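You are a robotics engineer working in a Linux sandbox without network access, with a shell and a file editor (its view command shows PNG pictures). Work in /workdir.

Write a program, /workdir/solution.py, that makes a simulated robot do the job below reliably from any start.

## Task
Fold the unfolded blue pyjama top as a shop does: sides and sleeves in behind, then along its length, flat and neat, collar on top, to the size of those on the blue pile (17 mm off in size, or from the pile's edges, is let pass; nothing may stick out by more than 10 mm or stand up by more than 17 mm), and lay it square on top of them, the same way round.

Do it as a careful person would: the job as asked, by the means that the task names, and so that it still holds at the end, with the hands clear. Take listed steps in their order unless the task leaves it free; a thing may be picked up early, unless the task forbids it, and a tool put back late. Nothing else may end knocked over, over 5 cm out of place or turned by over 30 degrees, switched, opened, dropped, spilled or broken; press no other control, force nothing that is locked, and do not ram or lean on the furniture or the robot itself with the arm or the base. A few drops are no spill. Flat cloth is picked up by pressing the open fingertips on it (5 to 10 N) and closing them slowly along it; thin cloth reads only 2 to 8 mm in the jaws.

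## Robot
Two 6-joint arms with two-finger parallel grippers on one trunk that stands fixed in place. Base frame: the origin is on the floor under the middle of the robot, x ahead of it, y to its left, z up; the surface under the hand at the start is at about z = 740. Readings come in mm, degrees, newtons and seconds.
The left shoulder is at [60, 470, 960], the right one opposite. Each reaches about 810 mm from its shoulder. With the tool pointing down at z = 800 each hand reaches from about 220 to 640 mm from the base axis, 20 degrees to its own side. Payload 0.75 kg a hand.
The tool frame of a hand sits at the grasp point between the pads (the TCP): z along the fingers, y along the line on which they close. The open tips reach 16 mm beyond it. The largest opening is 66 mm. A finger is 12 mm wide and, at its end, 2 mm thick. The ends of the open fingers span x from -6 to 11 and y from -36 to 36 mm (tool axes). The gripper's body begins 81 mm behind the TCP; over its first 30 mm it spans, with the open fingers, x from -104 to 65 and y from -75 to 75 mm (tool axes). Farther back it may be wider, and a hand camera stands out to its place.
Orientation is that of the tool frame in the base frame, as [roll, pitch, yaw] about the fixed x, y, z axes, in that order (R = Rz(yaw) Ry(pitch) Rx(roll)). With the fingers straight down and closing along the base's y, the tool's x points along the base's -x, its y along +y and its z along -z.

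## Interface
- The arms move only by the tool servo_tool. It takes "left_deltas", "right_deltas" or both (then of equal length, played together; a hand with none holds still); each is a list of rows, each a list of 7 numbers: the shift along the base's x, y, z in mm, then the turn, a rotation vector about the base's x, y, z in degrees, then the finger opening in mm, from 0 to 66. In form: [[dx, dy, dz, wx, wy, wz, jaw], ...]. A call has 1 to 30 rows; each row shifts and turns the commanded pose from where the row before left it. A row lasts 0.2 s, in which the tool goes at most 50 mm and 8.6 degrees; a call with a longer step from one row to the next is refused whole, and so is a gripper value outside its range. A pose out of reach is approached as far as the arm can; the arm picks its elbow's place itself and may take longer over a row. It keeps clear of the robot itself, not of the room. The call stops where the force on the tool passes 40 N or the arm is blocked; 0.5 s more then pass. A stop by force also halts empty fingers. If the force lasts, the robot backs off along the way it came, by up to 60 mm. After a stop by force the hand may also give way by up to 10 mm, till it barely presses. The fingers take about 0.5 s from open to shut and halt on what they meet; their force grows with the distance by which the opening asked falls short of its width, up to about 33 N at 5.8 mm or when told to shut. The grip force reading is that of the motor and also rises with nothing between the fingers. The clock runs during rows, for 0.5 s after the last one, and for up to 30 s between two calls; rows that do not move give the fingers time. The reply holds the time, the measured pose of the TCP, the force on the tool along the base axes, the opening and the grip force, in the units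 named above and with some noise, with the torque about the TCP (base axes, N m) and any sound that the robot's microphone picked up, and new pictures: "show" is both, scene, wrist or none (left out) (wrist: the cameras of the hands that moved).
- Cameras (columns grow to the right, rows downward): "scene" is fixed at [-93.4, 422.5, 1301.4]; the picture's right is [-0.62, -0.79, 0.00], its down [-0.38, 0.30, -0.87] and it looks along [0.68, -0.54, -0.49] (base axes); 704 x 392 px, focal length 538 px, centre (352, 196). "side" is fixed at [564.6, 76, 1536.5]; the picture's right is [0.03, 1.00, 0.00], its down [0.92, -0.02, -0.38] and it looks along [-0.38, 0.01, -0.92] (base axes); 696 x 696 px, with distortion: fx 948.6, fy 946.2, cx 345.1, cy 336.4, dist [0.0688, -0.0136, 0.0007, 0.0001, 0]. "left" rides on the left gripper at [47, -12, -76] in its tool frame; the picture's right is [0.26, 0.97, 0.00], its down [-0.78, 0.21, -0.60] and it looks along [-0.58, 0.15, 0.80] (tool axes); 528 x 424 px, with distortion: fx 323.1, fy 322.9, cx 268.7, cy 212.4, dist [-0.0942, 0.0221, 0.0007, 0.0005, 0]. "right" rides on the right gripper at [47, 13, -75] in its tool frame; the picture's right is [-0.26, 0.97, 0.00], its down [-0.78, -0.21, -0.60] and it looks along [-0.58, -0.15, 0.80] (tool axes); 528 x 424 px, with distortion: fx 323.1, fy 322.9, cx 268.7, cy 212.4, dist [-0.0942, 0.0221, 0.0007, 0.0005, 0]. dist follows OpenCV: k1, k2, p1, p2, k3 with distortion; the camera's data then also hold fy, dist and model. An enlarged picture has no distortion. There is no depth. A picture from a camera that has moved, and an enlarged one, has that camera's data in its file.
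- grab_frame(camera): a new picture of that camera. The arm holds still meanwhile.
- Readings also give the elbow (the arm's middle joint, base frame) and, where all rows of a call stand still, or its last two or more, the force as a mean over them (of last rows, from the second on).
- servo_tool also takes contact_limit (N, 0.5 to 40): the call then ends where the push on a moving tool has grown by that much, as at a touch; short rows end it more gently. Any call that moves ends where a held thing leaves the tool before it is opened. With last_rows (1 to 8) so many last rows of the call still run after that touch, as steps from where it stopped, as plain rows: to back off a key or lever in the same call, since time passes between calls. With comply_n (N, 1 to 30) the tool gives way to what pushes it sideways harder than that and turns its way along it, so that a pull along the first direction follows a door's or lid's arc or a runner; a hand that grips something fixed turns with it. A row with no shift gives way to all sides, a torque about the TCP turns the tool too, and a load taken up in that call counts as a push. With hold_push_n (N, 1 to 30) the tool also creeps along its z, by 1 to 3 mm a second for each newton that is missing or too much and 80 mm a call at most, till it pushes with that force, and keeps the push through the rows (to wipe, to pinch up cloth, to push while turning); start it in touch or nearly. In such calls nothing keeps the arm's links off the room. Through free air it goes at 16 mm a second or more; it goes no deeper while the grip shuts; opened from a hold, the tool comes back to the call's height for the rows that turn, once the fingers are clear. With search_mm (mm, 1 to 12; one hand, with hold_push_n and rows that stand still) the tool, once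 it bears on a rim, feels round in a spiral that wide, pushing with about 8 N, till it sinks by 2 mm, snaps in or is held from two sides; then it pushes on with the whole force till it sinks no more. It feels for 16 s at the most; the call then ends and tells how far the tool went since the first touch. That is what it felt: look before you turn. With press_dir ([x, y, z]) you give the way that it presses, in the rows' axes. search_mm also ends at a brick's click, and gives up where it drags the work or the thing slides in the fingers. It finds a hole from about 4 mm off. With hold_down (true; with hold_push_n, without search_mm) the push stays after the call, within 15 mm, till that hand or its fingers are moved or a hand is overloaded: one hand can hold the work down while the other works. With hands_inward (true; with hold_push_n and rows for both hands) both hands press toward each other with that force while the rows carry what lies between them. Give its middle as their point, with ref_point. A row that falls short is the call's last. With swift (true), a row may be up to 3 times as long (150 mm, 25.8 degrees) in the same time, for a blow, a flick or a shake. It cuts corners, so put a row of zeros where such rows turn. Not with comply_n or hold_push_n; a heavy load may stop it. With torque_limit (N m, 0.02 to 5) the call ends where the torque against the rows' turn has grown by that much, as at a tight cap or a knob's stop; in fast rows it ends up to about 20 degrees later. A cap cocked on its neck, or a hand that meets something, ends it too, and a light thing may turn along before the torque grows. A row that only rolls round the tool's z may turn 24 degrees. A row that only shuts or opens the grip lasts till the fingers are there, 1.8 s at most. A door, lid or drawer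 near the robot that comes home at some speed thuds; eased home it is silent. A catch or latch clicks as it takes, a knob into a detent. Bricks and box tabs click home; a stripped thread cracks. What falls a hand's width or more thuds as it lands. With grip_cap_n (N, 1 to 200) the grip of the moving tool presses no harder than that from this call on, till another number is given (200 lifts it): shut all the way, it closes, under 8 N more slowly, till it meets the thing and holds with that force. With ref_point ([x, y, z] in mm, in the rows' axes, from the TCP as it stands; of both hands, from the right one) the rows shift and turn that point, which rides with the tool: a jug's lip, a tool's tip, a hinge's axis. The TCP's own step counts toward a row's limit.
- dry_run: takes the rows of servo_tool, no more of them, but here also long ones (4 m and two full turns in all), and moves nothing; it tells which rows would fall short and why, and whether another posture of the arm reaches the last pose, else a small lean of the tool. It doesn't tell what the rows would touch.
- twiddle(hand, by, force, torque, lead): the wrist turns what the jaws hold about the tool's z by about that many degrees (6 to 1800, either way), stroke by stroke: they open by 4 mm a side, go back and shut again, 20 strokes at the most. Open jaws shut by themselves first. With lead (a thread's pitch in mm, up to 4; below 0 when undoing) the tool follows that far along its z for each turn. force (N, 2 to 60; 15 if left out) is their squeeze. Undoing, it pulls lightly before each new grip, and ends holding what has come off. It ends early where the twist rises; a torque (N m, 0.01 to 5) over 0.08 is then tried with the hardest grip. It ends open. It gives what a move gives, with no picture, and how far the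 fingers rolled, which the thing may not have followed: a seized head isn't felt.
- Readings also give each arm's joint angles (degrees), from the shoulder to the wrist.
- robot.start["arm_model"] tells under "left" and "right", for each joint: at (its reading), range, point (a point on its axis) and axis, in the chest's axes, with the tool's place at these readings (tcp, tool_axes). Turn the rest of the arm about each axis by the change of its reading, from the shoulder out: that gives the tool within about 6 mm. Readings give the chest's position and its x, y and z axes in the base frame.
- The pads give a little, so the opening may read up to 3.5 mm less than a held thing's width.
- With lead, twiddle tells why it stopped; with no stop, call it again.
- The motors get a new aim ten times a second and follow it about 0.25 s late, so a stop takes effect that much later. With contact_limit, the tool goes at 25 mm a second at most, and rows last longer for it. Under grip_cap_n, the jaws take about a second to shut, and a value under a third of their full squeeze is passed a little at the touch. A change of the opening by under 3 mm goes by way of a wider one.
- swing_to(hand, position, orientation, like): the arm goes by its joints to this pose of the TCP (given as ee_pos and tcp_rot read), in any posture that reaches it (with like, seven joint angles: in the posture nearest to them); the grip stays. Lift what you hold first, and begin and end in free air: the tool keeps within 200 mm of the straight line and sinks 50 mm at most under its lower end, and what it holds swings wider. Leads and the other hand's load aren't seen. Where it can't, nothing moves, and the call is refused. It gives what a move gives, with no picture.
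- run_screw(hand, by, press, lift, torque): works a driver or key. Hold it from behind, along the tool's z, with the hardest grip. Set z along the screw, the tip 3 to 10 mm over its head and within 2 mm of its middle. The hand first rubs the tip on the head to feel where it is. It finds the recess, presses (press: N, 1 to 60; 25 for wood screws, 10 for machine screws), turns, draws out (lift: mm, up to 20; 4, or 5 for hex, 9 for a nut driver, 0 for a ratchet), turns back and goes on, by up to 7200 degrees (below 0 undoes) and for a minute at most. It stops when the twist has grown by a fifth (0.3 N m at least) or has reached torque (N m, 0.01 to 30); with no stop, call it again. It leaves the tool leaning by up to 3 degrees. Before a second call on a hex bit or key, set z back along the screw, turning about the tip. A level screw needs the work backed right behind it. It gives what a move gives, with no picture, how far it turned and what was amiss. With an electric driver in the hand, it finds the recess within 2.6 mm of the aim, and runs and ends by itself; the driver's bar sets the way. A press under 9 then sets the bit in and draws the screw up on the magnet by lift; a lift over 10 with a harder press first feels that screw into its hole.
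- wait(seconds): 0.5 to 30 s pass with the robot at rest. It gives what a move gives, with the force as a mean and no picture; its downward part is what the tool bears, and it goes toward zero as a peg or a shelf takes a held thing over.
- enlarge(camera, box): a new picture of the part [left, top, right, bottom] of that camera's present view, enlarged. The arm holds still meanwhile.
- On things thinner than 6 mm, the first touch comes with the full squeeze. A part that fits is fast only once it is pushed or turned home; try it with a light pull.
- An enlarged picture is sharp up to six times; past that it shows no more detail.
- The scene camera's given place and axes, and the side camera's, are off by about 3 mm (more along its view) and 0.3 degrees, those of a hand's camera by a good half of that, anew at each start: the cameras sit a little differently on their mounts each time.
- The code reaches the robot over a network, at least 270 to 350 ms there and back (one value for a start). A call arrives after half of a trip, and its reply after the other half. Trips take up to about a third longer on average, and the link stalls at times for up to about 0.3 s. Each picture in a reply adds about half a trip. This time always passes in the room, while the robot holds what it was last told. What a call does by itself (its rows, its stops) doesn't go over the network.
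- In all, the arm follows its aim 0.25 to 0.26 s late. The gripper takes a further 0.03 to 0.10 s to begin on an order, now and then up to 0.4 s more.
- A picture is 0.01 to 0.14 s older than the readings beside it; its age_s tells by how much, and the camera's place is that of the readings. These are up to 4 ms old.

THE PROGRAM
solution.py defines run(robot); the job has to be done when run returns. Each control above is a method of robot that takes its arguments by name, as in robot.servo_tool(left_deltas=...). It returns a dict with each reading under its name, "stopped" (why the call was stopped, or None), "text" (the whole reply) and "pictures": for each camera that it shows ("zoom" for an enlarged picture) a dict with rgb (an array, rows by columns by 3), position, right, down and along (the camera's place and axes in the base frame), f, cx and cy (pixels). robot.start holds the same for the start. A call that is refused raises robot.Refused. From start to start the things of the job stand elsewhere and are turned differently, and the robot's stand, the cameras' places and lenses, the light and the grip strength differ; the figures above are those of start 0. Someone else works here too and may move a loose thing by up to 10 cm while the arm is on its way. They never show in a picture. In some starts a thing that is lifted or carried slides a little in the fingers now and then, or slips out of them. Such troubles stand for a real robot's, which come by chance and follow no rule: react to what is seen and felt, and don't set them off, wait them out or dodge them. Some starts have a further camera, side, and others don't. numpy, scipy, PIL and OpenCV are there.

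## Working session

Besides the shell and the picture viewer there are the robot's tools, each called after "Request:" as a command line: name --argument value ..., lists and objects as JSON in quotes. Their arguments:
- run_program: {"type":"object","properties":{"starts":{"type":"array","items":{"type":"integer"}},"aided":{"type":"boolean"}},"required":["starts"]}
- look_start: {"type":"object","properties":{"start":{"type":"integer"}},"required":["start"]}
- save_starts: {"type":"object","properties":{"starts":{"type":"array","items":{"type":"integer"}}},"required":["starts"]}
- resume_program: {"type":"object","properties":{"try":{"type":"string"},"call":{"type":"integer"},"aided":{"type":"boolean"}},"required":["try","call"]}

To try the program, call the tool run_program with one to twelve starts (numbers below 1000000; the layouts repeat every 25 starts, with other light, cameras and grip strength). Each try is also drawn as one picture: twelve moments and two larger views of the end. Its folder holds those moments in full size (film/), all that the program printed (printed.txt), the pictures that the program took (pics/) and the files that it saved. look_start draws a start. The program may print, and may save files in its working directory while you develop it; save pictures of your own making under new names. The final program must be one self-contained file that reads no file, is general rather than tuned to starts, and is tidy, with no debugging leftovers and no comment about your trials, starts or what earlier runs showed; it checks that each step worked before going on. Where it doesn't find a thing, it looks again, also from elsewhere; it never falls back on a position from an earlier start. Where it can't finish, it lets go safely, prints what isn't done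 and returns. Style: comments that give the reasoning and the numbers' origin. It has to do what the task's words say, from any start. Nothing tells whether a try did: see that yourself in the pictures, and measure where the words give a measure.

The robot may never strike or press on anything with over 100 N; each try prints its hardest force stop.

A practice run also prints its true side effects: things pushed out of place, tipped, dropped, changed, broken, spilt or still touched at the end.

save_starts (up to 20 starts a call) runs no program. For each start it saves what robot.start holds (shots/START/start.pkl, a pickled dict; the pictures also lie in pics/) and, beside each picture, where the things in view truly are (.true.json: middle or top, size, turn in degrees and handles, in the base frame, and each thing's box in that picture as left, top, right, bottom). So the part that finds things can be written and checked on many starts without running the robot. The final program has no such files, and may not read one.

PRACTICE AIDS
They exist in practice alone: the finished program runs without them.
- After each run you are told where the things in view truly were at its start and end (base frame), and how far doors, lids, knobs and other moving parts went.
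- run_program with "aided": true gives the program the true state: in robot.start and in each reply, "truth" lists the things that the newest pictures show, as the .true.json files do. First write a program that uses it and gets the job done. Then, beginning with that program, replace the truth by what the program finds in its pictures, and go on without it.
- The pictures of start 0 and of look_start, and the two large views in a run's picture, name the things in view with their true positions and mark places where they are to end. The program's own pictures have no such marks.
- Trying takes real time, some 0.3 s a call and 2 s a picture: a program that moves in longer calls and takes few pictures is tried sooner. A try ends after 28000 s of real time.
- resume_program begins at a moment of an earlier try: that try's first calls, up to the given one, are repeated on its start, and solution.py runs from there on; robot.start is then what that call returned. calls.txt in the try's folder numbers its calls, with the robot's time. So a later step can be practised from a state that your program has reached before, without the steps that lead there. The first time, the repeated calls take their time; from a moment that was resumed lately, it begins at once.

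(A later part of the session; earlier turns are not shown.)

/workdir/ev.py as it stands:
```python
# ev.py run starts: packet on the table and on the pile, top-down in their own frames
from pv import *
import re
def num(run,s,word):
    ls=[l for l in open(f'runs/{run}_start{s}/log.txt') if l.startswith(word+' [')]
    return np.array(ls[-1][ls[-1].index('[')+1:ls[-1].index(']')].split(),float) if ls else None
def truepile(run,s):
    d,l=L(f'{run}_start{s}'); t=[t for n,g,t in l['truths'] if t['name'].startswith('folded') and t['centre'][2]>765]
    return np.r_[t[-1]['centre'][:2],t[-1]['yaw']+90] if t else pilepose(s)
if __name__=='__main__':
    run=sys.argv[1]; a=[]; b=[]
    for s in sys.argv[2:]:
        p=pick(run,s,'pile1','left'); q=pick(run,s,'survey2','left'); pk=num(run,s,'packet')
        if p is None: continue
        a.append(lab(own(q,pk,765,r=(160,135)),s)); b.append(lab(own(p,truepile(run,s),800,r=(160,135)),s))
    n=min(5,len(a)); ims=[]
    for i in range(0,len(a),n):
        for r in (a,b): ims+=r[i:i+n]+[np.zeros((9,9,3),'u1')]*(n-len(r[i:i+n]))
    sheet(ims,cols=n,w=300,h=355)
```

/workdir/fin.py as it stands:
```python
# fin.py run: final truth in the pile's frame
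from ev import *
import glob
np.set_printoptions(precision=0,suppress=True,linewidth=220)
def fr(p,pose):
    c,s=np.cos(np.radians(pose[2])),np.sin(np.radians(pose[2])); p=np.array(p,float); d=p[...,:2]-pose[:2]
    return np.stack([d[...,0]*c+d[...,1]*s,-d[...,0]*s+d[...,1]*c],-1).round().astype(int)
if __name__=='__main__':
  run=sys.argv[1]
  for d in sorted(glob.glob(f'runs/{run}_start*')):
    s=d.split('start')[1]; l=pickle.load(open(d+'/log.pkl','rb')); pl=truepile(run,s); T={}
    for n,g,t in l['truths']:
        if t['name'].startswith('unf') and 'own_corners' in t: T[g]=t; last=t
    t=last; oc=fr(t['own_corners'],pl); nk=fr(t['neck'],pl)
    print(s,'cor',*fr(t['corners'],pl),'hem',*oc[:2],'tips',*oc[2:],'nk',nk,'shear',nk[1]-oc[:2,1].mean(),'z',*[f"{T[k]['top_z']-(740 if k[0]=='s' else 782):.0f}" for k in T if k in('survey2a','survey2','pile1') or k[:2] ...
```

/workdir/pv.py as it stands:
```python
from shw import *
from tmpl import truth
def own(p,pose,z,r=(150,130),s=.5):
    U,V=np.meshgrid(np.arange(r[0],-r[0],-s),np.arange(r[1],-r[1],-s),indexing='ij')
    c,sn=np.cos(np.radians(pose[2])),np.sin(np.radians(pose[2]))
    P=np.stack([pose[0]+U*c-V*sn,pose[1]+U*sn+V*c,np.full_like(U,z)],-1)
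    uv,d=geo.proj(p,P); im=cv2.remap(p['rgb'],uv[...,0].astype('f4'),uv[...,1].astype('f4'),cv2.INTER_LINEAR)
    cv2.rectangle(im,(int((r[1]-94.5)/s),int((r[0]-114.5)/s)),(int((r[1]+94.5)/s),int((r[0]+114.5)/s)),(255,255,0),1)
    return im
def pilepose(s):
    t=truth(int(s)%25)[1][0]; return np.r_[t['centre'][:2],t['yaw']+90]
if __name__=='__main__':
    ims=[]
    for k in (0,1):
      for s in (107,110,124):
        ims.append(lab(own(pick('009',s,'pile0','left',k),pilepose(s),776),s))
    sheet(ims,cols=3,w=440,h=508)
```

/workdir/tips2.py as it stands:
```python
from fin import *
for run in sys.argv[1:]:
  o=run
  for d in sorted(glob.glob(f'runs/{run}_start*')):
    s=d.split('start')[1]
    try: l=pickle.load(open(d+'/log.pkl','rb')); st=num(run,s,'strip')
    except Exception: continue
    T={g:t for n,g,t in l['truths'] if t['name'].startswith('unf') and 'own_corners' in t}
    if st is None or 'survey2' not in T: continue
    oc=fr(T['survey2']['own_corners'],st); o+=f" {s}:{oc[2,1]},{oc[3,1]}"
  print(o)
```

Request:
run_program --starts '[600,604,609,613,601,606,611,615,602,607,612,617]' --aided true

```text
start 600: the program ran to its end; ended at 164 s after 70 calls; force stops 0; side effects: none; picture: runs/023_start600/film.png
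truly, at the start (base frame, mm): unfolded blue pyjama top middle [436.0, 49.0, 742.0], its own corners (two of the hem, then the upper outer ends) [[648.0, 240.0, 742.0], [684.0, -91.0, 742.0], [349.0, -214.0, 743.0], [295.0, 288.0, 743.0]], the middle of its top edge [234.0, 27.0, 742.0], 100% lying open; folded blue pyjama top middle [361.0, 475.0, 771.0], turned -84.0 degrees; folded blue pyjama top middle [361.0, 482.0, 750.0], turned -87.0 degrees; parcel leaflet middle [641.0, 520.0, 873.0], turned 90.0 degrees
truly, at the end (base frame, mm): unfolded blue pyjama top middle [359.0, 454.0, 793.0], its own corners (two of the hem, then the upper outer ends) [[450.0, 543.0, 788.0], [478.0, 397.0, 779.0], [376.0, 506.0, 798.0], [371.0, 410.0, 797.0]], the middle of its top edge [454.0, 473.0, 788.0], 27% lying open; folded blue pyjama top middle [360.0, 476.0, 771.0], turned -84.0 degrees; folded blue pyjama top middle [361.0, 482.0, 750.0], turned -87.0 degrees; parcel leaflet middle [641.0, 520.0, 873.0], turned 90.0 degrees
truly, parts that move: small brown box left top flap turns from 90 (shut) to 0 (open) degrees: 0 at the start, 0 to 0 on the way, 0 at the end; small brown box front top flap turns from 90 (shut) to 0 (open) degrees: 0 at the start, 0 to 0 on the way, 0 at the end; small brown box back top flap turns from 90 (shut) to 0 (open) degrees: 0 at the start, 0 to 0 on the way, 0 at the end; small brown box right top flap turns from 90 (shut) to 0 (open) degrees: -0 at the start, -0 to -0 on the way, -0 at the end; small brown box back wall turns from 90 (shut) to 0 (open) degrees: 178 at the start, 178 to 178 on the way, 178 at the end; small brown box left wall turns from 90 (shut) to 0 (open) degrees: 2 at the start, 2 to 2 on the way, 2 at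 the end; small brown box back bottom flap turns from 90 (shut) to 0 (open) degrees: 0 at the start, 0 to 0 on the way, 0 at the end
Not done: laying the top square on the pile (it measures 222 by 194 mm, its edges within 19 mm of the pile's).

start 604: the program ran to its end; ended at 158 s after 68 calls; force stops 0; side effects: none; picture: runs/023_start604/film.png
truly, at the start (base frame, mm): unfolded blue pyjama top middle [414.0, -56.0, 742.0], its own corners (two of the hem, then the upper outer ends) [[601.0, 160.0, 742.0], [678.0, -164.0, 742.0], [362.0, -327.0, 743.0], [244.0, 163.0, 742.0]], the middle of its top edge [217.0, -103.0, 742.0], 100% lying open; folded blue pyjama top middle [335.0, 398.0, 771.0], turned -77.0 degrees; folded blue pyjama top middle [334.0, 407.0, 750.0], turned -80.0 degrees; parcel leaflet middle [591.0, 470.0, 873.0], turned 90.0 degrees
truly, at the end (base frame, mm): unfolded blue pyjama top middle [333.0, 391.0, 794.0], its own corners (two of the hem, then the upper outer ends) [[410.0, 460.0, 786.0], [455.0, 340.0, 783.0], [347.0, 440.0, 793.0], [334.0, 356.0, 787.0]], the middle of its top edge [428.0, 411.0, 798.0], 26% lying open; folded blue pyjama top middle [333.0, 415.0, 750.0], turned -79.0 degrees; folded blue pyjama top middle [333.0, 412.0, 771.0], turned -75.0 degrees; parcel leaflet middle [591.0, 470.0, 873.0], turned 90.0 degrees
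truly, parts that move: small brown box back top flap turns from 90 (shut) to 0 (open) degrees: 0 at the start, 0 to 0 on the way, 0 at the end; small brown box right top flap turns from 90 (shut) to 0 (open) degrees: -0 at the start, -0 to -0 on the way, -0 at the end; small brown box front top flap turns from 90 (shut) to 0 (open) degrees: 0 at the start, 0 to 0 on the way, 0 at the end; small brown box left top flap turns from 90 (shut) to 0 (open) degrees: 0 at the start, 0 to 0 on the way, 0 at the end; small brown box left wall turns from 90 (shut) to 0 (open) degrees: 2 at the start, 2 to 2 on the way, 2 at the end; small brown box back wall turns from 90 (shut) to 0 (open) degrees: 178 at the start, 178 to 178 on the way, 178 at the end; small brown box back bottom flap turns from 90 (shut) to 0 (open) degrees: 0 at the start, 0 to 0 on the way, 0 at the end; small brown box left bottom flap turns from 90 (shut) to 0 (open) degrees: 0 at the start, 0 to 0 on the way, 0 at the end
The folded top lies on the pile: it measures 215 by 195 mm, its edges within 13 mm of the pile's.

start 609: the program ran to its end; ended at 162 s after 68 calls; force stops 0; side effects: none; picture: runs/023_start609/film.png
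truly, at the start (base frame, mm): unfolded blue pyjama top middle [420.0, -13.0, 742.0], its own corners (two of the hem, then the upper outer ends) [[630.0, 180.0, 742.0], [670.0, -151.0, 742.0], [336.0, -277.0, 743.0], [276.0, 224.0, 743.0]], the middle of its top edge [219.0, -37.0, 742.0], 100% lying open; folded blue pyjama top middle [332.0, 405.0, 771.0], turned -71.0 degrees; folded blue pyjama top middle [330.0, 411.0, 750.0], turned -74.0 degrees; parcel leaflet middle [591.0, 470.0, 873.0], turned 90.0 degrees
truly, at the end (base frame, mm): unfolded blue pyjama top middle [324.0, 391.0, 794.0], its own corners (two of the hem, then the upper outer ends) [[404.0, 502.0, 786.0], [454.0, 357.0, 784.0], [336.0, 448.0, 795.0], [332.0, 350.0, 795.0]], the middle of its top edge [416.0, 412.0, 793.0], 28% lying open; folded blue pyjama top middle [332.0, 405.0, 771.0], turned -71.0 degrees; folded blue pyjama top middle [330.0, 411.0, 750.0], turned -74.0 degrees; parcel leaflet middle [591.0, 470.0, 873.0], turned 90.0 degrees
truly, parts that move: small brown box back top flap turns from 90 (shut) to 0 (open) degrees: 0 at the start, 0 to 0 on the way, 0 at the end; small brown box right top flap turns from 90 (shut) to 0 (open) degrees: -0 at the start, -0 to -0 on the way, -0 at the end; small brown box front top flap turns from 90 (shut) to 0 (open) degrees: 0 at the start, 0 to 0 on the way, 0 at the end; small brown box left top flap turns from 90 (shut) to 0 (open) degrees: 0 at the start, 0 to 0 on the way, 0 at the end; small brown box back wall turns from 90 (shut) to 0 (open) degrees: 178 at the start, 178 to 178 on the way, 178 at the end; small brown box left wall turns from 90 (shut) to 0 (open) degrees: 2 at the start, 2 to 2 on the way, 2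 at the end; small brown box back bottom flap turns from 90 (shut) to 0 (open) degrees: 0 at the start, 0 to 0 on the way, 0 at the end; small brown box left bottom flap turns from 90 (shut) to 0 (open) degrees: 0 at the start, 0 to 0 on the way, 0 at the end
The folded top lies on the pile: it measures 221 by 187 mm, its edges within 7 mm of the pile's.

start 613: the program ran to its end; ended at 158 s after 68 calls; force stops 0; side effects: none; picture: runs/023_start613/film.png
truly, at the start (base frame, mm): unfolded blue pyjama top middle [432.0, -38.0, 742.0], its own corners (two of the hem, then the upper outer ends) [[629.0, 168.0, 742.0], [690.0, -159.0, 742.0], [365.0, -307.0, 743.0], [273.0, 189.0, 743.0]], the middle of its top edge [233.0, -76.0, 742.0], 100% lying open; folded blue pyjama top middle [342.0, 403.0, 771.0], turned -95.0 degrees; folded blue pyjama top middle [340.0, 402.0, 750.0], turned -97.0 degrees
truly, at the end (base frame, mm): unfolded blue pyjama top middle [330.0, 405.0, 794.0], its own corners (two of the hem, then the upper outer ends) [[445.0, 428.0, 790.0], [430.0, 313.0, 790.0], [353.0, 453.0, 796.0], [324.0, 362.0, 792.0]], the middle of its top edge [422.0, 388.0, 802.0], 26% lying open; folded blue pyjama top middle [342.0, 403.0, 771.0], turned -95.0 degrees; folded blue pyjama top middle [340.0, 402.0, 750.0], turned -97.0 degrees; parcel leaflet middle [591.0, 470.0, 873.0], turned 90.0 degrees
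truly, parts that move: small brown box back top flap turns from 90 (shut) to 0 (open) degrees: 0 at the start, 0 to 0 on the way, 0 at the end; small brown box right top flap turns from 90 (shut) to 0 (open) degrees: -0 at the start, -0 to -0 on the way, -0 at the end; small brown box front top flap turns from 90 (shut) to 0 (open) degrees: 0 at the start, 0 to 0 on the way, 0 at the end; small brown box left top flap turns from 90 (shut) to 0 (open) degrees: 0 at the start, 0 to 0 on the way, 0 at the end; small brown box back wall turns from 90 (shut) to 0 (open) degrees: 178 at the start, 178 to 178 on the way, 178 at the end; small brown box left wall turns from 90 (shut) to 0 (open) degrees: 2 at the start, 2 to 2 on the way, 2 at the end; small brown box back bottom flap turns from 90 (shut) to 0 (open) degrees: 0 at the start, 0 to 0 on the way, 0 at the end
The folded top lies on the pile: it measures 216 by 178 mm, its edges within 8 mm of the pile's.

start 601: the program ran to its end; ended at 192 s after 87 calls; force stops 0; side effects: none; picture: runs/023_start601/film.png
truly, at the start (base frame, mm): unfolded blue pyjama top middle [436.0, -68.0, 742.0], its own corners (two of the hem, then the upper outer ends) [[628.0, 142.0, 742.0], [697.0, -183.0, 742.0], [376.0, -339.0, 743.0], [273.0, 154.0, 742.0]], the middle of its top edge [238.0, -110.0, 742.0], 100% lying open; folded blue pyjama top middle [328.0, 397.0, 771.0], turned -67.0 degrees
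truly, at the end (base frame, mm): unfolded blue pyjama top middle [326.0, 383.0, 795.0], its own corners (two of the hem, then the upper outer ends) [[354.0, 484.0, 788.0], [414.0, 347.0, 789.0], [359.0, 412.0, 808.0], [384.0, 400.0, 787.0]], the middle of its top edge [429.0, 416.0, 783.0], 29% lying open; folded blue pyjama top middle [328.0, 397.0, 771.0], turned -67.0 degrees; folded blue pyjama top middle [325.0, 400.0, 750.0], turned -70.0 degrees; parcel leaflet middle [591.0, 420.0, 873.0], turned 90.0 degrees
truly, parts that move: small brown box back top flap turns from 90 (shut) to 0 (open) degrees: 0 at the start, 0 to 0 on the way, 0 at the end; small brown box right top flap turns from 90 (shut) to 0 (open) degrees: -0 at the start, -0 to -0 on the way, -0 at the end; small brown box left top flap turns from 90 (shut) to 0 (open) degrees: 0 at the start, 0 to 0 on the way, 0 at the end; small brown box front top flap turns from 90 (shut) to 0 (open) degrees: 0 at the start, 0 to 0 on the way, 0 at the end; small brown box back wall turns from 90 (shut) to 0 (open) degrees: 178 at the start, 178 to 178 on the way, 178 at the end; small brown box left wall turns from 90 (shut) to 0 (open) degrees: 2 at the start, 2 to 2 on the way, 2 at the end; small brown box back bottom flap turns from 90 (shut) to 0 (open) degrees: 0 at the start, 0 to 0 on the way, 0 at the end
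The folded top lies on the pile: it measures 222 by 192 mm, its edges within 16 mm of the pile's.

start 606: the program ran to its end; ended at 165 s after 70 calls; force stops 0; side effects: none; picture: runs/023_start606/film.png
truly, at the start (base frame, mm): unfolded blue pyjama top middle [432.0, -68.0, 742.0], its own corners (two of the hem, then the upper outer ends) [[646.0, 121.0, 742.0], [679.0, -210.0, 742.0], [343.0, -330.0, 743.0], [292.0, 172.0, 743.0]], the middle of its top edge [230.0, -88.0, 742.0], 100% lying open; folded blue pyjama top middle [356.0, 394.0, 771.0], turned -96.0 degrees; folded blue pyjama top middle [354.0, 392.0, 750.0], turned -99.0 degrees
truly, at the end (base frame, mm): unfolded blue pyjama top middle [338.0, 396.0, 794.0], its own corners (two of the hem, then the upper outer ends) [[416.0, 480.0, 786.0], [408.0, 325.0, 787.0], [354.0, 409.0, 791.0], [370.0, 339.0, 798.0]], the middle of its top edge [446.0, 375.0, 783.0], 29% lying open; folded blue pyjama top middle [356.0, 394.0, 771.0], turned -96.0 degrees; folded blue pyjama top middle [354.0, 392.0, 750.0], turned -99.0 degrees; parcel leaflet middle [641.0, 420.0, 873.0], turned 90.0 degrees
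truly, parts that move: small brown box front top flap turns from 90 (shut) to 0 (open) degrees: 0 at the start, 0 to 0 on the way, 0 at the end; small brown box back top flap turns from 90 (shut) to 0 (open) degrees: 0 at the start, 0 to 0 on the way, 0 at the end; small brown box right top flap turns from 90 (shut) to 0 (open) degrees: -0 at the start, -0 to -0 on the way, -0 at the end; small brown box back wall turns from 90 (shut) to 0 (open) degrees: 178 at the start, 178 to 178 on the way, 178 at the end; small brown box left top flap turns from 90 (shut) to 0 (open) degrees: 0 at the start, 0 to 0 on the way, 0 at the end; small brown box back bottom flap turns from 90 (shut) to 0 (open) degrees: 0 at the start, 0 to 0 on the way, 0 at the end
Not done: laying the top square on the pile (it measures 225 by 193 mm, its edges within 18 mm of the pile's).

start 611: the program ran to its end; ended at 155 s after 68 calls; force stops 0; side effects: none; picture: runs/023_start611/film.png
truly, at the start (base frame, mm): unfolded blue pyjama top middle [457.0, -65.0, 742.0], its own corners (two of the hem, then the upper outer ends) [[678.0, 116.0, 742.0], [698.0, -216.0, 742.0], [358.0, -324.0, 743.0], [327.0, 180.0, 743.0]], the middle of its top edge [254.0, -77.0, 742.0], 100% lying open; folded blue pyjama top middle [358.0, 376.0, 771.0], turned -96.0 degrees; folded blue pyjama top middle [356.0, 374.0, 750.0], turned -99.0 degrees
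truly, at the end (base frame, mm): unfolded blue pyjama top middle [346.0, 373.0, 795.0], its own corners (two of the hem, then the upper outer ends) [[435.0, 451.0, 788.0], [417.0, 291.0, 788.0], [387.0, 353.0, 786.0], [412.0, 439.0, 794.0]], the middle of its top edge [449.0, 359.0, 783.0], 30% lying open; folded blue pyjama top middle [358.0, 376.0, 771.0], turned -96.0 degrees; folded blue pyjama top middle [356.0, 374.0, 750.0], turned -99.0 degrees; parcel leaflet middle [641.0, 420.0, 873.0], turned 90.0 degrees
truly, parts that move: small brown box left top flap turns from 90 (shut) to 0 (open) degrees: 0 at the start, 0 to 0 on the way, 0 at the end; small brown box back top flap turns from 90 (shut) to 0 (open) degrees: 0 at the start, 0 to 0 on the way, 0 at the end; small brown box front top flap turns from 90 (shut) to 0 (open) degrees: 0 at the start, 0 to 0 on the way, 0 at the end; small brown box right top flap turns from 90 (shut) to 0 (open) degrees: -0 at the start, -0 to -0 on the way, -0 at the end; small brown box back wall turns from 90 (shut) to 0 (open) degrees: 178 at the start, 178 to 178 on the way, 178 at the end; small brown box left wall turns from 90 (shut) to 0 (open) degrees: 2 at the start, 2 to 2 on the way, 2 at the end; small brown box back bottom flap turns from 90 (shut) to 0 (open) degrees: 0 at the start, 0 to 0 on the way, 0 at the end
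The folded top lies on the pile: it measures 222 by 197 mm, its edges within 15 mm of the pile's.

start 615: the program ran to its end; ended at 168 s after 74 calls; force stops 0; side effects: none; picture: runs/023_start615/film.png
truly, at the start (base frame, mm): unfolded blue pyjama top middle [429.0, -21.0, 742.0], its own corners (two of the hem, then the upper outer ends) [[633.0, 178.0, 742.0], [683.0, -151.0, 742.0], [353.0, -288.0, 743.0], [277.0, 211.0, 743.0]], the middle of its top edge [228.0, -52.0, 742.0], 100% lying open; folded blue pyjama top middle [330.0, 440.0, 771.0], turned -83.0 degrees; folded blue pyjama top middle [330.0, 447.0, 750.0], turned -85.0 degrees
truly, at the end (base frame, mm): unfolded blue pyjama top middle [323.0, 432.0, 796.0], its own corners (two of the hem, then the upper outer ends) [[394.0, 522.0, 787.0], [407.0, 373.0, 788.0], [335.0, 433.0, 798.0], [374.0, 402.0, 792.0]], the middle of its top edge [427.0, 456.0, 783.0], 28% lying open; folded blue pyjama top middle [330.0, 440.0, 771.0], turned -83.0 degrees; folded blue pyjama top middle [330.0, 447.0, 750.0], turned -85.0 degrees; parcel leaflet middle [591.0, 470.0, 873.0], turned 90.0 degrees
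truly, parts that move: small brown box back top flap turns from 90 (shut) to 0 (open) degrees: 0 at the start, 0 to 0 on the way, 0 at the end; small brown box right top flap turns from 90 (shut) to 0 (open) degrees: -0 at the start, -0 to -0 on the way, -0 at the end; small brown box front top flap turns from 90 (shut) to 0 (open) degrees: 0 at the start, 0 to 0 on the way, 0 at the end; small brown box left top flap turns from 90 (shut) to 0 (open) degrees: 0 at the start, 0 to 0 on the way, 0 at the end; small brown box left wall turns from 90 (shut) to 0 (open) degrees: 2 at the start, 2 to 2 on the way, 2 at the end; small brown box back wall turns from 90 (shut) to 0 (open) degrees: 178 at the start, 178 to 178 on the way, 178 at the end; small brown box back bottom flap turns from 90 (shut) to 0 (open) degrees: 0 at the start, 0 to 0 on the way, 0 at the end; small brown box left bottom flap turns from 90 (shut) to 0 (open) degrees: 0 at the start, 0 to 0 on the way, 0 at the end
The folded top lies on the pile: it measures 223 by 198 mm, its edges within 14 mm of the pile's.

start 602: the program ran to its end; ended at 171 s after 74 calls; force stops 0; side effects: none; picture: runs/023_start602/film.png
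truly, at the start (base frame, mm): unfolded blue pyjama top middle [437.0, -27.0, 742.0], its own corners (two of the hem, then the upper outer ends) [[647.0, 166.0, 742.0], [687.0, -164.0, 742.0], [354.0, -291.0, 743.0], [292.0, 210.0, 743.0]], the middle of its top edge [236.0, -52.0, 742.0], 100% lying open; folded blue pyjama top middle [332.0, 406.0, 771.0], turned -115.0 degrees; folded blue pyjama top middle [330.0, 415.0, 750.0], turned -118.0 degrees
truly, at the end (base frame, mm): unfolded blue pyjama top middle [324.0, 418.0, 796.0], its own corners (two of the hem, then the upper outer ends) [[435.0, 455.0, 788.0], [383.0, 313.0, 788.0], [366.0, 449.0, 802.0], [295.0, 419.0, 786.0]], the middle of its top edge [417.0, 370.0, 790.0], 25% lying open; folded blue pyjama top middle [332.0, 406.0, 771.0], turned -115.0 degrees; folded blue pyjama top middle [330.0, 415.0, 750.0], turned -118.0 degrees; parcel leaflet middle [591.0, 470.0, 873.0], turned 90.0 degrees
truly, parts that move: small brown box back top flap turns from 90 (shut) to 0 (open) degrees: 0 at the start, 0 to 0 on the way, 0 at the end; small brown box right top flap turns from 90 (shut) to 0 (open) degrees: -0 at the start, -0 to -0 on the way, -0 at the end; small brown box front top flap turns from 90 (shut) to 0 (open) degrees: 0 at the start, 0 to 0 on the way, 0 at the end; small brown box left top flap turns from 90 (shut) to 0 (open) degrees: 0 at the start, 0 to 0 on the way, 0 at the end; small brown box left wall turns from 90 (shut) to 0 (open) degrees: 2 at the start, 2 to 2 on the way, 2 at the end; small brown box back wall turns from 90 (shut) to 0 (open) degrees: 178 at the start, 178 to 178 on the way, 178 at the end; small brown box back bottom flap turns from 90 (shut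) to 0 (open) degrees: 0 at the start, 0 to 0 on the way, 0 at the end
The folded top lies on the pile: it measures 217 by 178 mm, its edges within 9 mm of the pile's.

start 607: the program ran to its end; ended at 169 s after 74 calls; force stops 0; side effects: none; picture: runs/023_start607/film.png
truly, at the start (base frame, mm): unfolded blue pyjama top middle [420.0, -24.0, 742.0], its own corners (two of the hem, then the upper outer ends) [[613.0, 186.0, 742.0], [680.0, -141.0, 742.0], [359.0, -295.0, 743.0], [256.0, 199.0, 743.0]], the middle of its top edge [221.0, -65.0, 742.0], 100% lying open; folded blue pyjama top middle [326.0, 400.0, 771.0], turned -75.0 degrees; folded blue pyjama top middle [325.0, 409.0, 750.0], turned -78.0 degrees; parcel leaflet middle [591.0, 470.0, 873.0], turned 90.0 degrees
truly, at the end (base frame, mm): unfolded blue pyjama top middle [310.0, 396.0, 795.0], its own corners (two of the hem, then the upper outer ends) [[379.0, 499.0, 788.0], [423.0, 345.0, 788.0], [376.0, 412.0, 787.0], [291.0, 382.0, 787.0]], the middle of its top edge [407.0, 426.0, 789.0], 27% lying open; folded blue pyjama top middle [326.0, 400.0, 771.0], turned -75.0 degrees; folded blue pyjama top middle [325.0, 409.0, 750.0], turned -78.0 degrees; parcel leaflet middle [591.0, 470.0, 873.0], turned 90.0 degrees
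truly, parts that move: small brown box back top flap turns from 90 (shut) to 0 (open) degrees: 0 at the start, 0 to 0 on the way, 0 at the end; small brown box right top flap turns from 90 (shut) to 0 (open) degrees: -0 at the start, -0 to -0 on the way, -0 at the end; small brown box front top flap turns from 90 (shut) to 0 (open) degrees: 0 at the start, 0 to 0 on the way, 0 at the end; small brown box left top flap turns from 90 (shut) to 0 (open) degrees: 0 at the start, 0 to 0 on the way, 0 at the end; small brown box left wall turns from 90 (shut) to 0 (open) degrees: 2 at the start, 2 to 2 on the way, 2 at the end; small brown box back wall turns from 90 (shut) to 0 (open) degrees: 178 at the start, 178 to 178 on the way, 178 at the end; small brown box back bottom flap turns from 90 (shut) to 0 (open) degrees: 0 at the start, 0 to 0 on the way, 0 at the end; small brown box left bottom flap turns from 90 (shut) to 0 (open) degrees: 0 at the start, 0 to 0 on the way, 0 at the end
The folded top lies on the pile: it measures 221 by 191 mm, its edges within 5 mm of the pile's.

start 612: the program ran to its end; ended at 157 s after 68 calls; force stops 0; side effects: none; picture: runs/023_start612/film.png
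truly, at the start (base frame, mm): unfolded blue pyjama top middle [409.0, -23.0, 742.0], its own corners (two of the hem, then the upper outer ends) [[626.0, 163.0, 742.0], [654.0, -169.0, 742.0], [315.0, -284.0, 743.0], [273.0, 219.0, 743.0]], the middle of its top edge [207.0, -40.0, 742.0], 100% lying open; folded blue pyjama top middle [327.0, 446.0, 771.0], turned -105.0 degrees; folded blue pyjama top middle [325.0, 448.0, 750.0], turned -107.0 degrees
truly, at the end (base frame, mm): unfolded blue pyjama top middle [332.0, 440.0, 795.0], its own corners (two of the hem, then the upper outer ends) [[449.0, 486.0, 789.0], [401.0, 339.0, 784.0], [380.0, 370.0, 798.0], [324.0, 412.0, 787.0]], the middle of its top edge [427.0, 412.0, 796.0], 27% lying open; folded blue pyjama top middle [327.0, 446.0, 771.0], turned -105.0 degrees; folded blue pyjama top middle [325.0, 448.0, 750.0], turned -107.0 degrees; parcel leaflet middle [591.0, 470.0, 873.0], turned 90.0 degrees
truly, parts that move: small brown box back top flap turns from 90 (shut) to 0 (open) degrees: 0 at the start, 0 to 0 on the way, 0 at the end; small brown box right top flap turns from 90 (shut) to 0 (open) degrees: -0 at the start, -0 to -0 on the way, -0 at the end; small brown box front top flap turns from 90 (shut) to 0 (open) degrees: 0 at the start, 0 to 0 on the way, 0 at the end; small brown box left top flap turns from 90 (shut) to 0 (open) degrees: 0 at the start, 0 to 0 on the way, 0 at the end; small brown box back wall turns from 90 (shut) to 0 (open) degrees: 178 at the start, 178 to 178 on the way, 178 at the end; small brown box left wall turns from 90 (shut) to 0 (open) degrees: 2 at the start, 2 to 2 on the way, 2 at the end; small brown box back bottom flap turns from 90 (shut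) to 0 (open) degrees: 0 at the start, 0 to 0 on the way, 0 at the end; small brown box left bottom flap turns from 90 (shut) to 0 (open) degrees: 0 at the start, 0 to 0 on the way, 0 at the end
The folded top lies on the pile: it measures 229 by 190 mm, its edges within 8 mm of the pile's.

start 617: the program ran to its end; ended at 148 s after 67 calls; force stops 0; side effects: none; picture: runs/023_start617/film.png
truly, at the start (base frame, mm): unfolded blue pyjama top middle [423.0, -19.0, 742.0], its own corners (two of the hem, then the upper outer ends) [[626.0, 181.0, 742.0], [677.0, -148.0, 742.0], [348.0, -286.0, 743.0], [271.0, 212.0, 743.0]], the middle of its top edge [223.0, -50.0, 742.0], 100% lying open; folded blue pyjama top middle [336.0, 408.0, 771.0], turned -94.0 degrees; folded blue pyjama top middle [335.0, 408.0, 750.0], turned -96.0 degrees
truly, at the end (base frame, mm): unfolded blue pyjama top middle [417.0, -27.0, 751.0], its own corners (two of the hem, then the upper outer ends) [[632.0, 24.0, 747.0], [615.0, -128.0, 747.0], [291.0, 32.0, 752.0], [395.0, -38.0, 754.0]], the middle of its top edge [335.0, 0.0, 771.0], 44% lying open
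truly, parts that move: small brown box back top flap turns from 90 (shut) to 0 (open) degrees: 0 at the start, 0 to 0 on the way, 0 at the end; small brown box right top flap turns from 90 (shut) to 0 (open) degrees: -0 at the start, -0 to -0 on the way, -0 at the end; small brown box front top flap turns from 90 (shut) to 0 (open) degrees: 0 at the start, 0 to 0 on the way, 0 at the end; small brown box left top flap turns from 90 (shut) to 0 (open) degrees: 0 at the start, 0 to 0 on the way, 0 at the end; small brown box back wall turns from 90 (shut) to 0 (open) degrees: 178 at the start, 178 to 178 on the way, 178 at the end; small brown box left wall turns from 90 (shut) to 0 (open) degrees: 2 at the start, 2 to 2 on the way, 2 at the end; small brown box back bottom flap turns from 90 (shut) to 0 (open) degrees: 0 at the start, 0 to 0 on the way, 0 at the end; small brown box left bottom flap turns from 90 (shut) to 0 (open) degrees: 0 at the start, 0 to 0 on the way, 0 at the end
Not done: folding along the length; laying the top square on the pile (the top with its sides folded is not to be seen lying flat).
```

```bash
cd /workdir && python3 st.py 023; python3 fin.py 023; python3 tips2.py 023
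```

```text
600 g 2.5,2.3 3.4,3.0 6.4 6.1 | st [0 93 86 90 88 90 91] | pk 226x196 nk -13,-14 top 777 | pl [1 -9 4 222 194] top 819 0816 1814 2814 pile 1 !! #70 164.2s rt944 clear_hands clear | l [353.8 454.3 1119. ] e=[0.3 0.7 -0. ] F=[-1.6 
601 g 2.2,2.7 3.5,3.2 3.8 6.5 5.9 | st [0 92 86 92 76 81 88] | pk 218x191 nk 28,-15 top 790 | pl [-2 -9 -4 222 192] top 825 0824 1820 2819 pile 0
602 g 2.6,2.2 3.1,3.3 7.9 7.5 | st [0 78 81 90 93 86 86] | pk 216x179 nk 10,-10 top 784 | pl [1 5 1 217 178] top 824 0822 1821 2821 pile 0
604 g 2.3,2.3 3.5,3.5 7.0 6.6 | st [-1 89 85 92 77 82 92] | pk 227x187 nk -14,-10 top 779 | pl [-7 -2 1 215 195] top 822 0821 1820 2814 pile 14
606 g 2.9,2.5 4.3,4.0 11.4 10.7 | st [-2 82 83 86 92 90 92] | pk 224x196 nk 27,-13 top 785 | pl [-3 -6 -7 225 193] top 820 0817 1816 2815 pile 0 !! #70 165.2s rt965 clear_hands clear | l [347.2 374.7 1121.3] e=[0.8 -0.2 0.8] F=[-0.3 -
607 g 2.6,2.2 3.5,3.8 7.4 6.6 | st [0 89 84 90 90 88 92] | pk 218x187 nk 1,-6 top 783 | pl [-1 0 1 221 191] top 822 0818 1818 2818 pile 0
609 g 2.0,2.2 3.6,2.8 8.5 7.7 | st [-1 100 93 91 78 82 91] | pk 230x195 nk -20,-19 top 775 | pl [-1 -6 -1 221 187] top 823 0817 1813 2813 pile 0
611 g 2.2,2.2 4.1,4.1 8.9 7.8 | st [0 87 84 90 84 81 91] | pk 220x191 nk 20,-17 top 783 | pl [1 -9 -1 222 197] top 824 0821 1819 2818 pile 0
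612 g 2.6,2.6 3.6,4.3 9.6 9.2 | st [-2 91 84 91 78 82 92] | pk 221x183 nk -6,-15 top 785 | pl [-5 0 -2 229 190] top 822 0821 1821 2821 pile 0
613 g 2.6,2.6 4.4,4.2 7.4 6.8 | st [-1 96 87 91 73 79 88] | pk 230x185 nk -17,-12 top 781 | pl [-4 3 -3 216 178] top 822 0822 1822 2822 pile 0
615 g 2.0,2.3 3.3,3.6 7.3 6.3 | st [0 86 83 90 83 84 93] | pk 220x190 nk 19,-3 top 784 | pl [0 -8 -1 222 198] top 827 0822 1822 2822 pile 0
617 g 2.5,2.3 3.1,4.0 | st [2 80 91 96 92 93 88] pile 0 !! #67 147.7s rt847 clear_hands clear | l [270.8 148.1 1138.3] e=[0.1 -0.7 -0.3] F=[1. 0.
600 cor [ -89 -124] [ 116 -106] [87 92] [-94  60] hem [97 57] [109 -91] tips [19 28] [  4 -67] nk [ 93 -13] shear 4.0 z 37 37 34 32 32 32
601 cor [-114  -89] [  86 -117] [92 77] [-97  84] hem [58 70] [ 60 -80] tips [34  2] [ 53 -19] nk [100 -22] shear -17.0 z 50 43 42 38 37 37
602 cor [ 94 -76] [ 76 102] [-105   91] [-98 -85] hem [73 88] [ 86 -63] tips [13 53] [-39  -4] nk [92  3] shear -9.5 z 44 42 40 39 39 39
604 cor [ -99 -112] [ 109 -111] [81 68] [-82  74] hem [87 26] [  99 -101] tips [21 23] [-14 -54] nk [ 92 -26] shear 11.5 z 39 40 39 38 32 32
606 cor [  76 -103] [92 88] [-109   92] [-126  -83] hem [51 92] [ 59 -63] tips [-4 15] [ 20 -53] nk [91 -9] shear -23.5 z 45 38 35 34 33 33
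607 cor [-115  -92] [ 85 -94] [77 95] [-108   94] hem [77 82] [ 79 -78] tips [51 -1] [-38  -8] nk [85  4] shear 2.0 z 43 40 36 36 36 36
609 cor [-107  -96] [111 -98] [94 89] [-92  79] hem [100  68] [100 -85] tips [18 39] [-18 -52] nk [ 82 -21] shear -12.5 z 35 41 35 31 31 31
611 cor [  78 -117] [92 82] [-93  93] [-117  -89] hem [69 83] [ 68 -78] tips [ 31 -20] [47 68] nk [92 -7] shear -9.5 z 43 42 39 37 36 36
612 cor [110 -97] [110  84] [-78  95] [-88 -91] hem [107  70] [ 99 -84] tips [ 71 -60] [  6 -34] nk [105  -7] shear 0.0 z 45 40 39 39 39 39
613 cor [103 -88] [103  85] [-97  96] [-112  -80] hem [100  34] [ 96 -82] tips [ 7 51] [-14 -42] nk [81 -8] shear 16.0 z 41 40 40 40 40 40
615 cor [-107  -92] [  91 -102] [ 89 102] [-96  82] hem [74 74] [ 68 -76] tips [ 4 -8] [ 39 -43] nk [98  4] shear 5.0 z 44 45 40 40 40 40
617 cor [ 324 -524] [ 328 -345] [ -26 -347] [ -31 -449] hem [ 322 -362] [ 316 -515] tips [ -19 -378] [  90 -441] nk [  27 -407] shear 31.5 z 28
023 600:38,-54 601:13,-23 602:37,-21 604:57,-37 606:-5,-66 607:-5,-21 609:38,-56 611:7,52 612:-49,-41 613:52,-43 615:-7,-48
```

```bash
cd /workdir && cat ev.py; grep -v '^   truth' runs/023_start617/log.txt | cut -c1-170 | tail -42
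```

```text
# ev.py run starts: packet on the table and on the pile, top-down in their own frames
from pv import *
import re
def num(run,s,word):
    ls=[l for l in open(f'runs/{run}_start{s}/log.txt') if l.startswith(word+' [')]
    return np.array(ls[-1][ls[-1].index('[')+1:ls[-1].index(']')].split(),float) if ls else None
def truepile(run,s):
    d,l=L(f'{run}_start{s}'); t=[t for n,g,t in l['truths'] if t['name'].startswith('folded') and t['centre'][2]>765]
    return np.r_[t[-1]['centre'][:2],t[-1]['yaw']+90] if t else pilepose(s)
if __name__=='__main__':
    run=sys.argv[1]; a=[]; b=[]
    for s in sys.argv[2:]:
        p=pick(run,s,'pile1','left'); q=pick(run,s,'survey2','left'); pk=num(run,s,'packet')
        if p is None: continue
        a.append(lab(own(q,pk,765,r=(160,135)),s)); b.append(lab(own(p,truepile(run,s),800,r=(160,135)),s))
    n=min(5,len(a)); ims=[]
    for i in range(0,len(a),n):
        for r in (a,b): ims+=r[i:i+n]+[np.zeros((9,9,3),'u1')]*(n-len(r[i:i+n]))
    sheet(ims,cols=n,w=300,h=355)
#46 102.0s rt651 slide reach | l [456.8  27.4 809.4] e=[ 0.4  0.7 -0.6] F=[-1.9  1.9  1.8] gap=0.0 | r [481.2 -94.6 813. ] e=[0.9 0.3 3.1] F=[-3.4 -1.5  0.6] gap=0.0
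#47 103.5s rt662 slide reach | l [457.   25.8 753.4] e=[ 0.6 -0.9  3.4] F=[-1.6  2.9  4.4] gap=0.0 | r [482.6 -97.4 750.8] e=[ 2.3 -2.4  0.8] F=[-2.  -1.9  2.4] gap=0.0
#48 108.5s rt715 slide slide | l [644.8  28.  751.6] e=[188.4   1.2   1.7] F=[-6.1  2.5  7.3] gap=0.0 | r [646.1 -89.  744.1] e=[165.8   6.   -5.9] F=[-7.4 -3.   6.5] gap
   TEXT left hand out of reach, approached as far as the arm can: row 21 (row 21: joint 2 at its end (1 is at the shoulder); short by 6.0 mm and 0.0 degrees)
#49 110.2s rt732 slide slide | l [639.   29.7 807. ] e=[-5.8  1.7 -4.6] F=[ 5.4 -3.4 -2.3] gap=0.0 | r [644.8 -89.  805.5] e=[-1.3 -0.   1.4] F=[ 8.2  3.3 -2.4] gap=0.0
#50 113.3s rt738 survey slide | l [ 328.2  190.9 1014.3] e=[-1.8  0.9 -5.7] F=[ 4.3 -2.4  0.4] gap=66.0 | r [ 329.8 -189.4 1014.5] e=[-0.2  0.6 -5.5] F=[4.2 3.1 1.2] gap=
folded? [701.1 -33.9  -0.   93.4  92.   86.2  85.7  92.6  91.3] 0.63 0.18
folded? [781.4 -21.3   2.9  79.6  91.   97.4  93.1  92.7  86.3] 0.72 0.11
strip [781.4 -21.3   2.9  79.6  91.   97.4  93.1  92.7  86.3]
#52 118.7s rt745 hover hover | l [352.2  45.2 841.1] e=[-2.8 -0.1 -1.2] F=[-1.6  2.   0.3] gap=41.0 | r [ 359.5 -119.9  841.2] e=[ 0.6 -0.5 -1. ] F=[0.6 0.  2.1] gap=41.0
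#53 120.2s rt748 hover hover | l [353.7  45.3 788.2] e=[-1.3 -0.   1. ] F=[ 0.5 -0.8  1.1] gap=41.0 | r [ 359.5 -119.1  786.8] e=[ 0.6  0.4 -0.5] F=[1.  0.4 1. ] gap=41.0
#54 122.2s rt750 clear_hands clear | l [353.4  45.3 787.5] e=[-0.3  0.  -0.7] F=[0.  0.1 1.2] gap=40.0 | r [ 358.3 -118.3  786.4] e=[-1.2  0.8 -0.3] F=[ 0.3 -0.1  0.9] ga
#55 124.0s rt752 clear_hands clear | l [355.7  44.7 897.7] e=[ 2.  -0.6  0.7] F=[-0.2 -0.1 -2.7] gap=40.0 | r [ 356.9 -118.7  895.8] e=[-2.5  0.4 -1.2] F=[-0.9  0.5 -1.8]
#56 128.3s rt757 survey clear | l [ 330.1  191.2 1017.8] e=[ 0.1  1.2 -2.2] F=[ 1.9 -2.3  0.6] gap=66.0 | r [ 330.6 -191.7 1020.2] e=[ 0.6 -1.7  0.2] F=[ 0.1 -0.1 -2.9] g
folded? [781.5 -22.4   2.5  80.3  90.9  95.8  92.3  92.9  88. ] 0.74 0.11
strip [781.5 -22.4   2.5  80.3  90.9  95.8  92.3  92.9  88. ]
#58 131.9s rt761 slide reach | l [447.   25.8 808.7] e=[-2.1  0.7 -1.2] F=[-3.4  3.5  0.7] gap=0.0 | r [454.1 -99.2 812. ] e=[-0.5 -0.4  2.1] F=[-3.5 -3.1  1.4] gap=0.0
#59 133.3s rt766 slide reach | l [451.2  22.4 751.3] e=[ 2.1 -2.7  1.3] F=[-1.1  0.7  0.9] gap=0.0 | r [ 456.2 -100.3  749.1] e=[ 1.7 -1.5 -0.9] F=[-0.1  1.4  1.5] gap=0.
#60 136.8s rt808 slide slide | l [387.5  33.9 745.2] e=[-61.6   8.8  -4.7] F=[ 4.3 -3.8  6.4] gap=0.0 | r [384.2 -91.8 739.2] e=[-70.3   6.9 -10.8] F=[5.7 2.6 8.1] gap=0.
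#61 138.2s rt827 slide slide | l [389.2  32.8 814.5] e=[ 1.7 -1.1  9.3] F=[ 0.  -1.4 -1.7] gap=0.0 | r [382.6 -90.1 807.9] e=[-1.6  1.7  8.7] F=[ 0.2  0.4 -2.4] gap=0.0
#62 140.8s rt836 survey slide | l [ 331.5  192.6 1019. ] e=[ 1.5  2.6 -1. ] F=[ 0.3  0.  -2.2] gap=66.0 | r [ 328.1 -189.  1018.8] e=[-1.9  1.  -1.2] F=[-0.4 -0.4 -2.8] g
folded? [711.7 -43.9  -3.   88.5  95.9  95.9  88.5  91.3  88.6] 0.64 0.19
folded? [633.3 -42.   -4.2  94.7  94.3  89.2  88.   93.2  81.6] 0.65 0.16
#64 143.8s rt842 survey slide | l [ 270.7  148.8 1138.6] e=[ 0.7 -1.2 -1.4] F=[-1.9  2.3 -3.9] gap=66.0 | r [ 271.1 -149.5 1142.1] e=[1.1 0.5 2.1] F=[-1.9 -3.6 -3.8] gap=
folded? [712.2 -42.2  -2.8  86.6  94.8  95.   90.3  92.3  89.5] 0.63 0.19
folded? [633.  -43.1  -4.7  95.8  93.3  85.5  86.6  94.2  81.2] 0.66 0.17
Traceback (most recent call last):
  File "solution.py", line 1181, in run
    packet = fold_lengthwise(rig, strip, pile)
  File "solution.py", line 1040, in fold_lengthwise
    strip = find_strip(rig, home, pile)
  File "solution.py", line 882, in find_strip
    strip = locate(rig, strip_outline, [*guess[:3]] + [FOLD_V + 2] * 6, [10, 10, 3] + [15] * 6, pile_outline(pile),
            ~~~~~~^^^^^^^^^^^^^^^^^^^^^^^^^^^^^^^^^^^^^^^^^^^^^^^^^^^^^^^^^^^^^^^^^^^^^^^^^^^^^^^^^^^^^^^^^^^^^^^^^
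  File "solution.py", line 740, in locate
    raise Trouble(what + " is not to be seen lying flat")
<run_path>.Trouble: the top with its sides folded is not to be seen lying flat

#66 146.7s rt846 clear_hands clear | l [ 271.1  148.2 1138.3] e=[ 0.4 -0.5 -0.3] F=[-2.7  2.2 -3.2] gap=40.0 | r [ 271.8 -148.7 1142.9] e=[0.6 0.9 0.8] F=[-2.8 -2.5 -3.9]
#67 147.7s rt847 clear_hands clear | l [ 270.8  148.1 1138.3] e=[ 0.1 -0.7 -0.3] F=[1.  0.3 2.1] gap=40.0 | r [ 271.3 -149.3 1142.8] e=[0.2 0.2 0.7] F=[ 0.3 -1.8 -1.3] ga
```

```bash
cd /workdir && python3 ev.py 023 600 604 609 613 601 && cp pics/a.png pics/a1.png && python3 ev.py 023 606 611 615 602 607 && cp pics/a.png pics/a2.png
```

```text
(no output)
```

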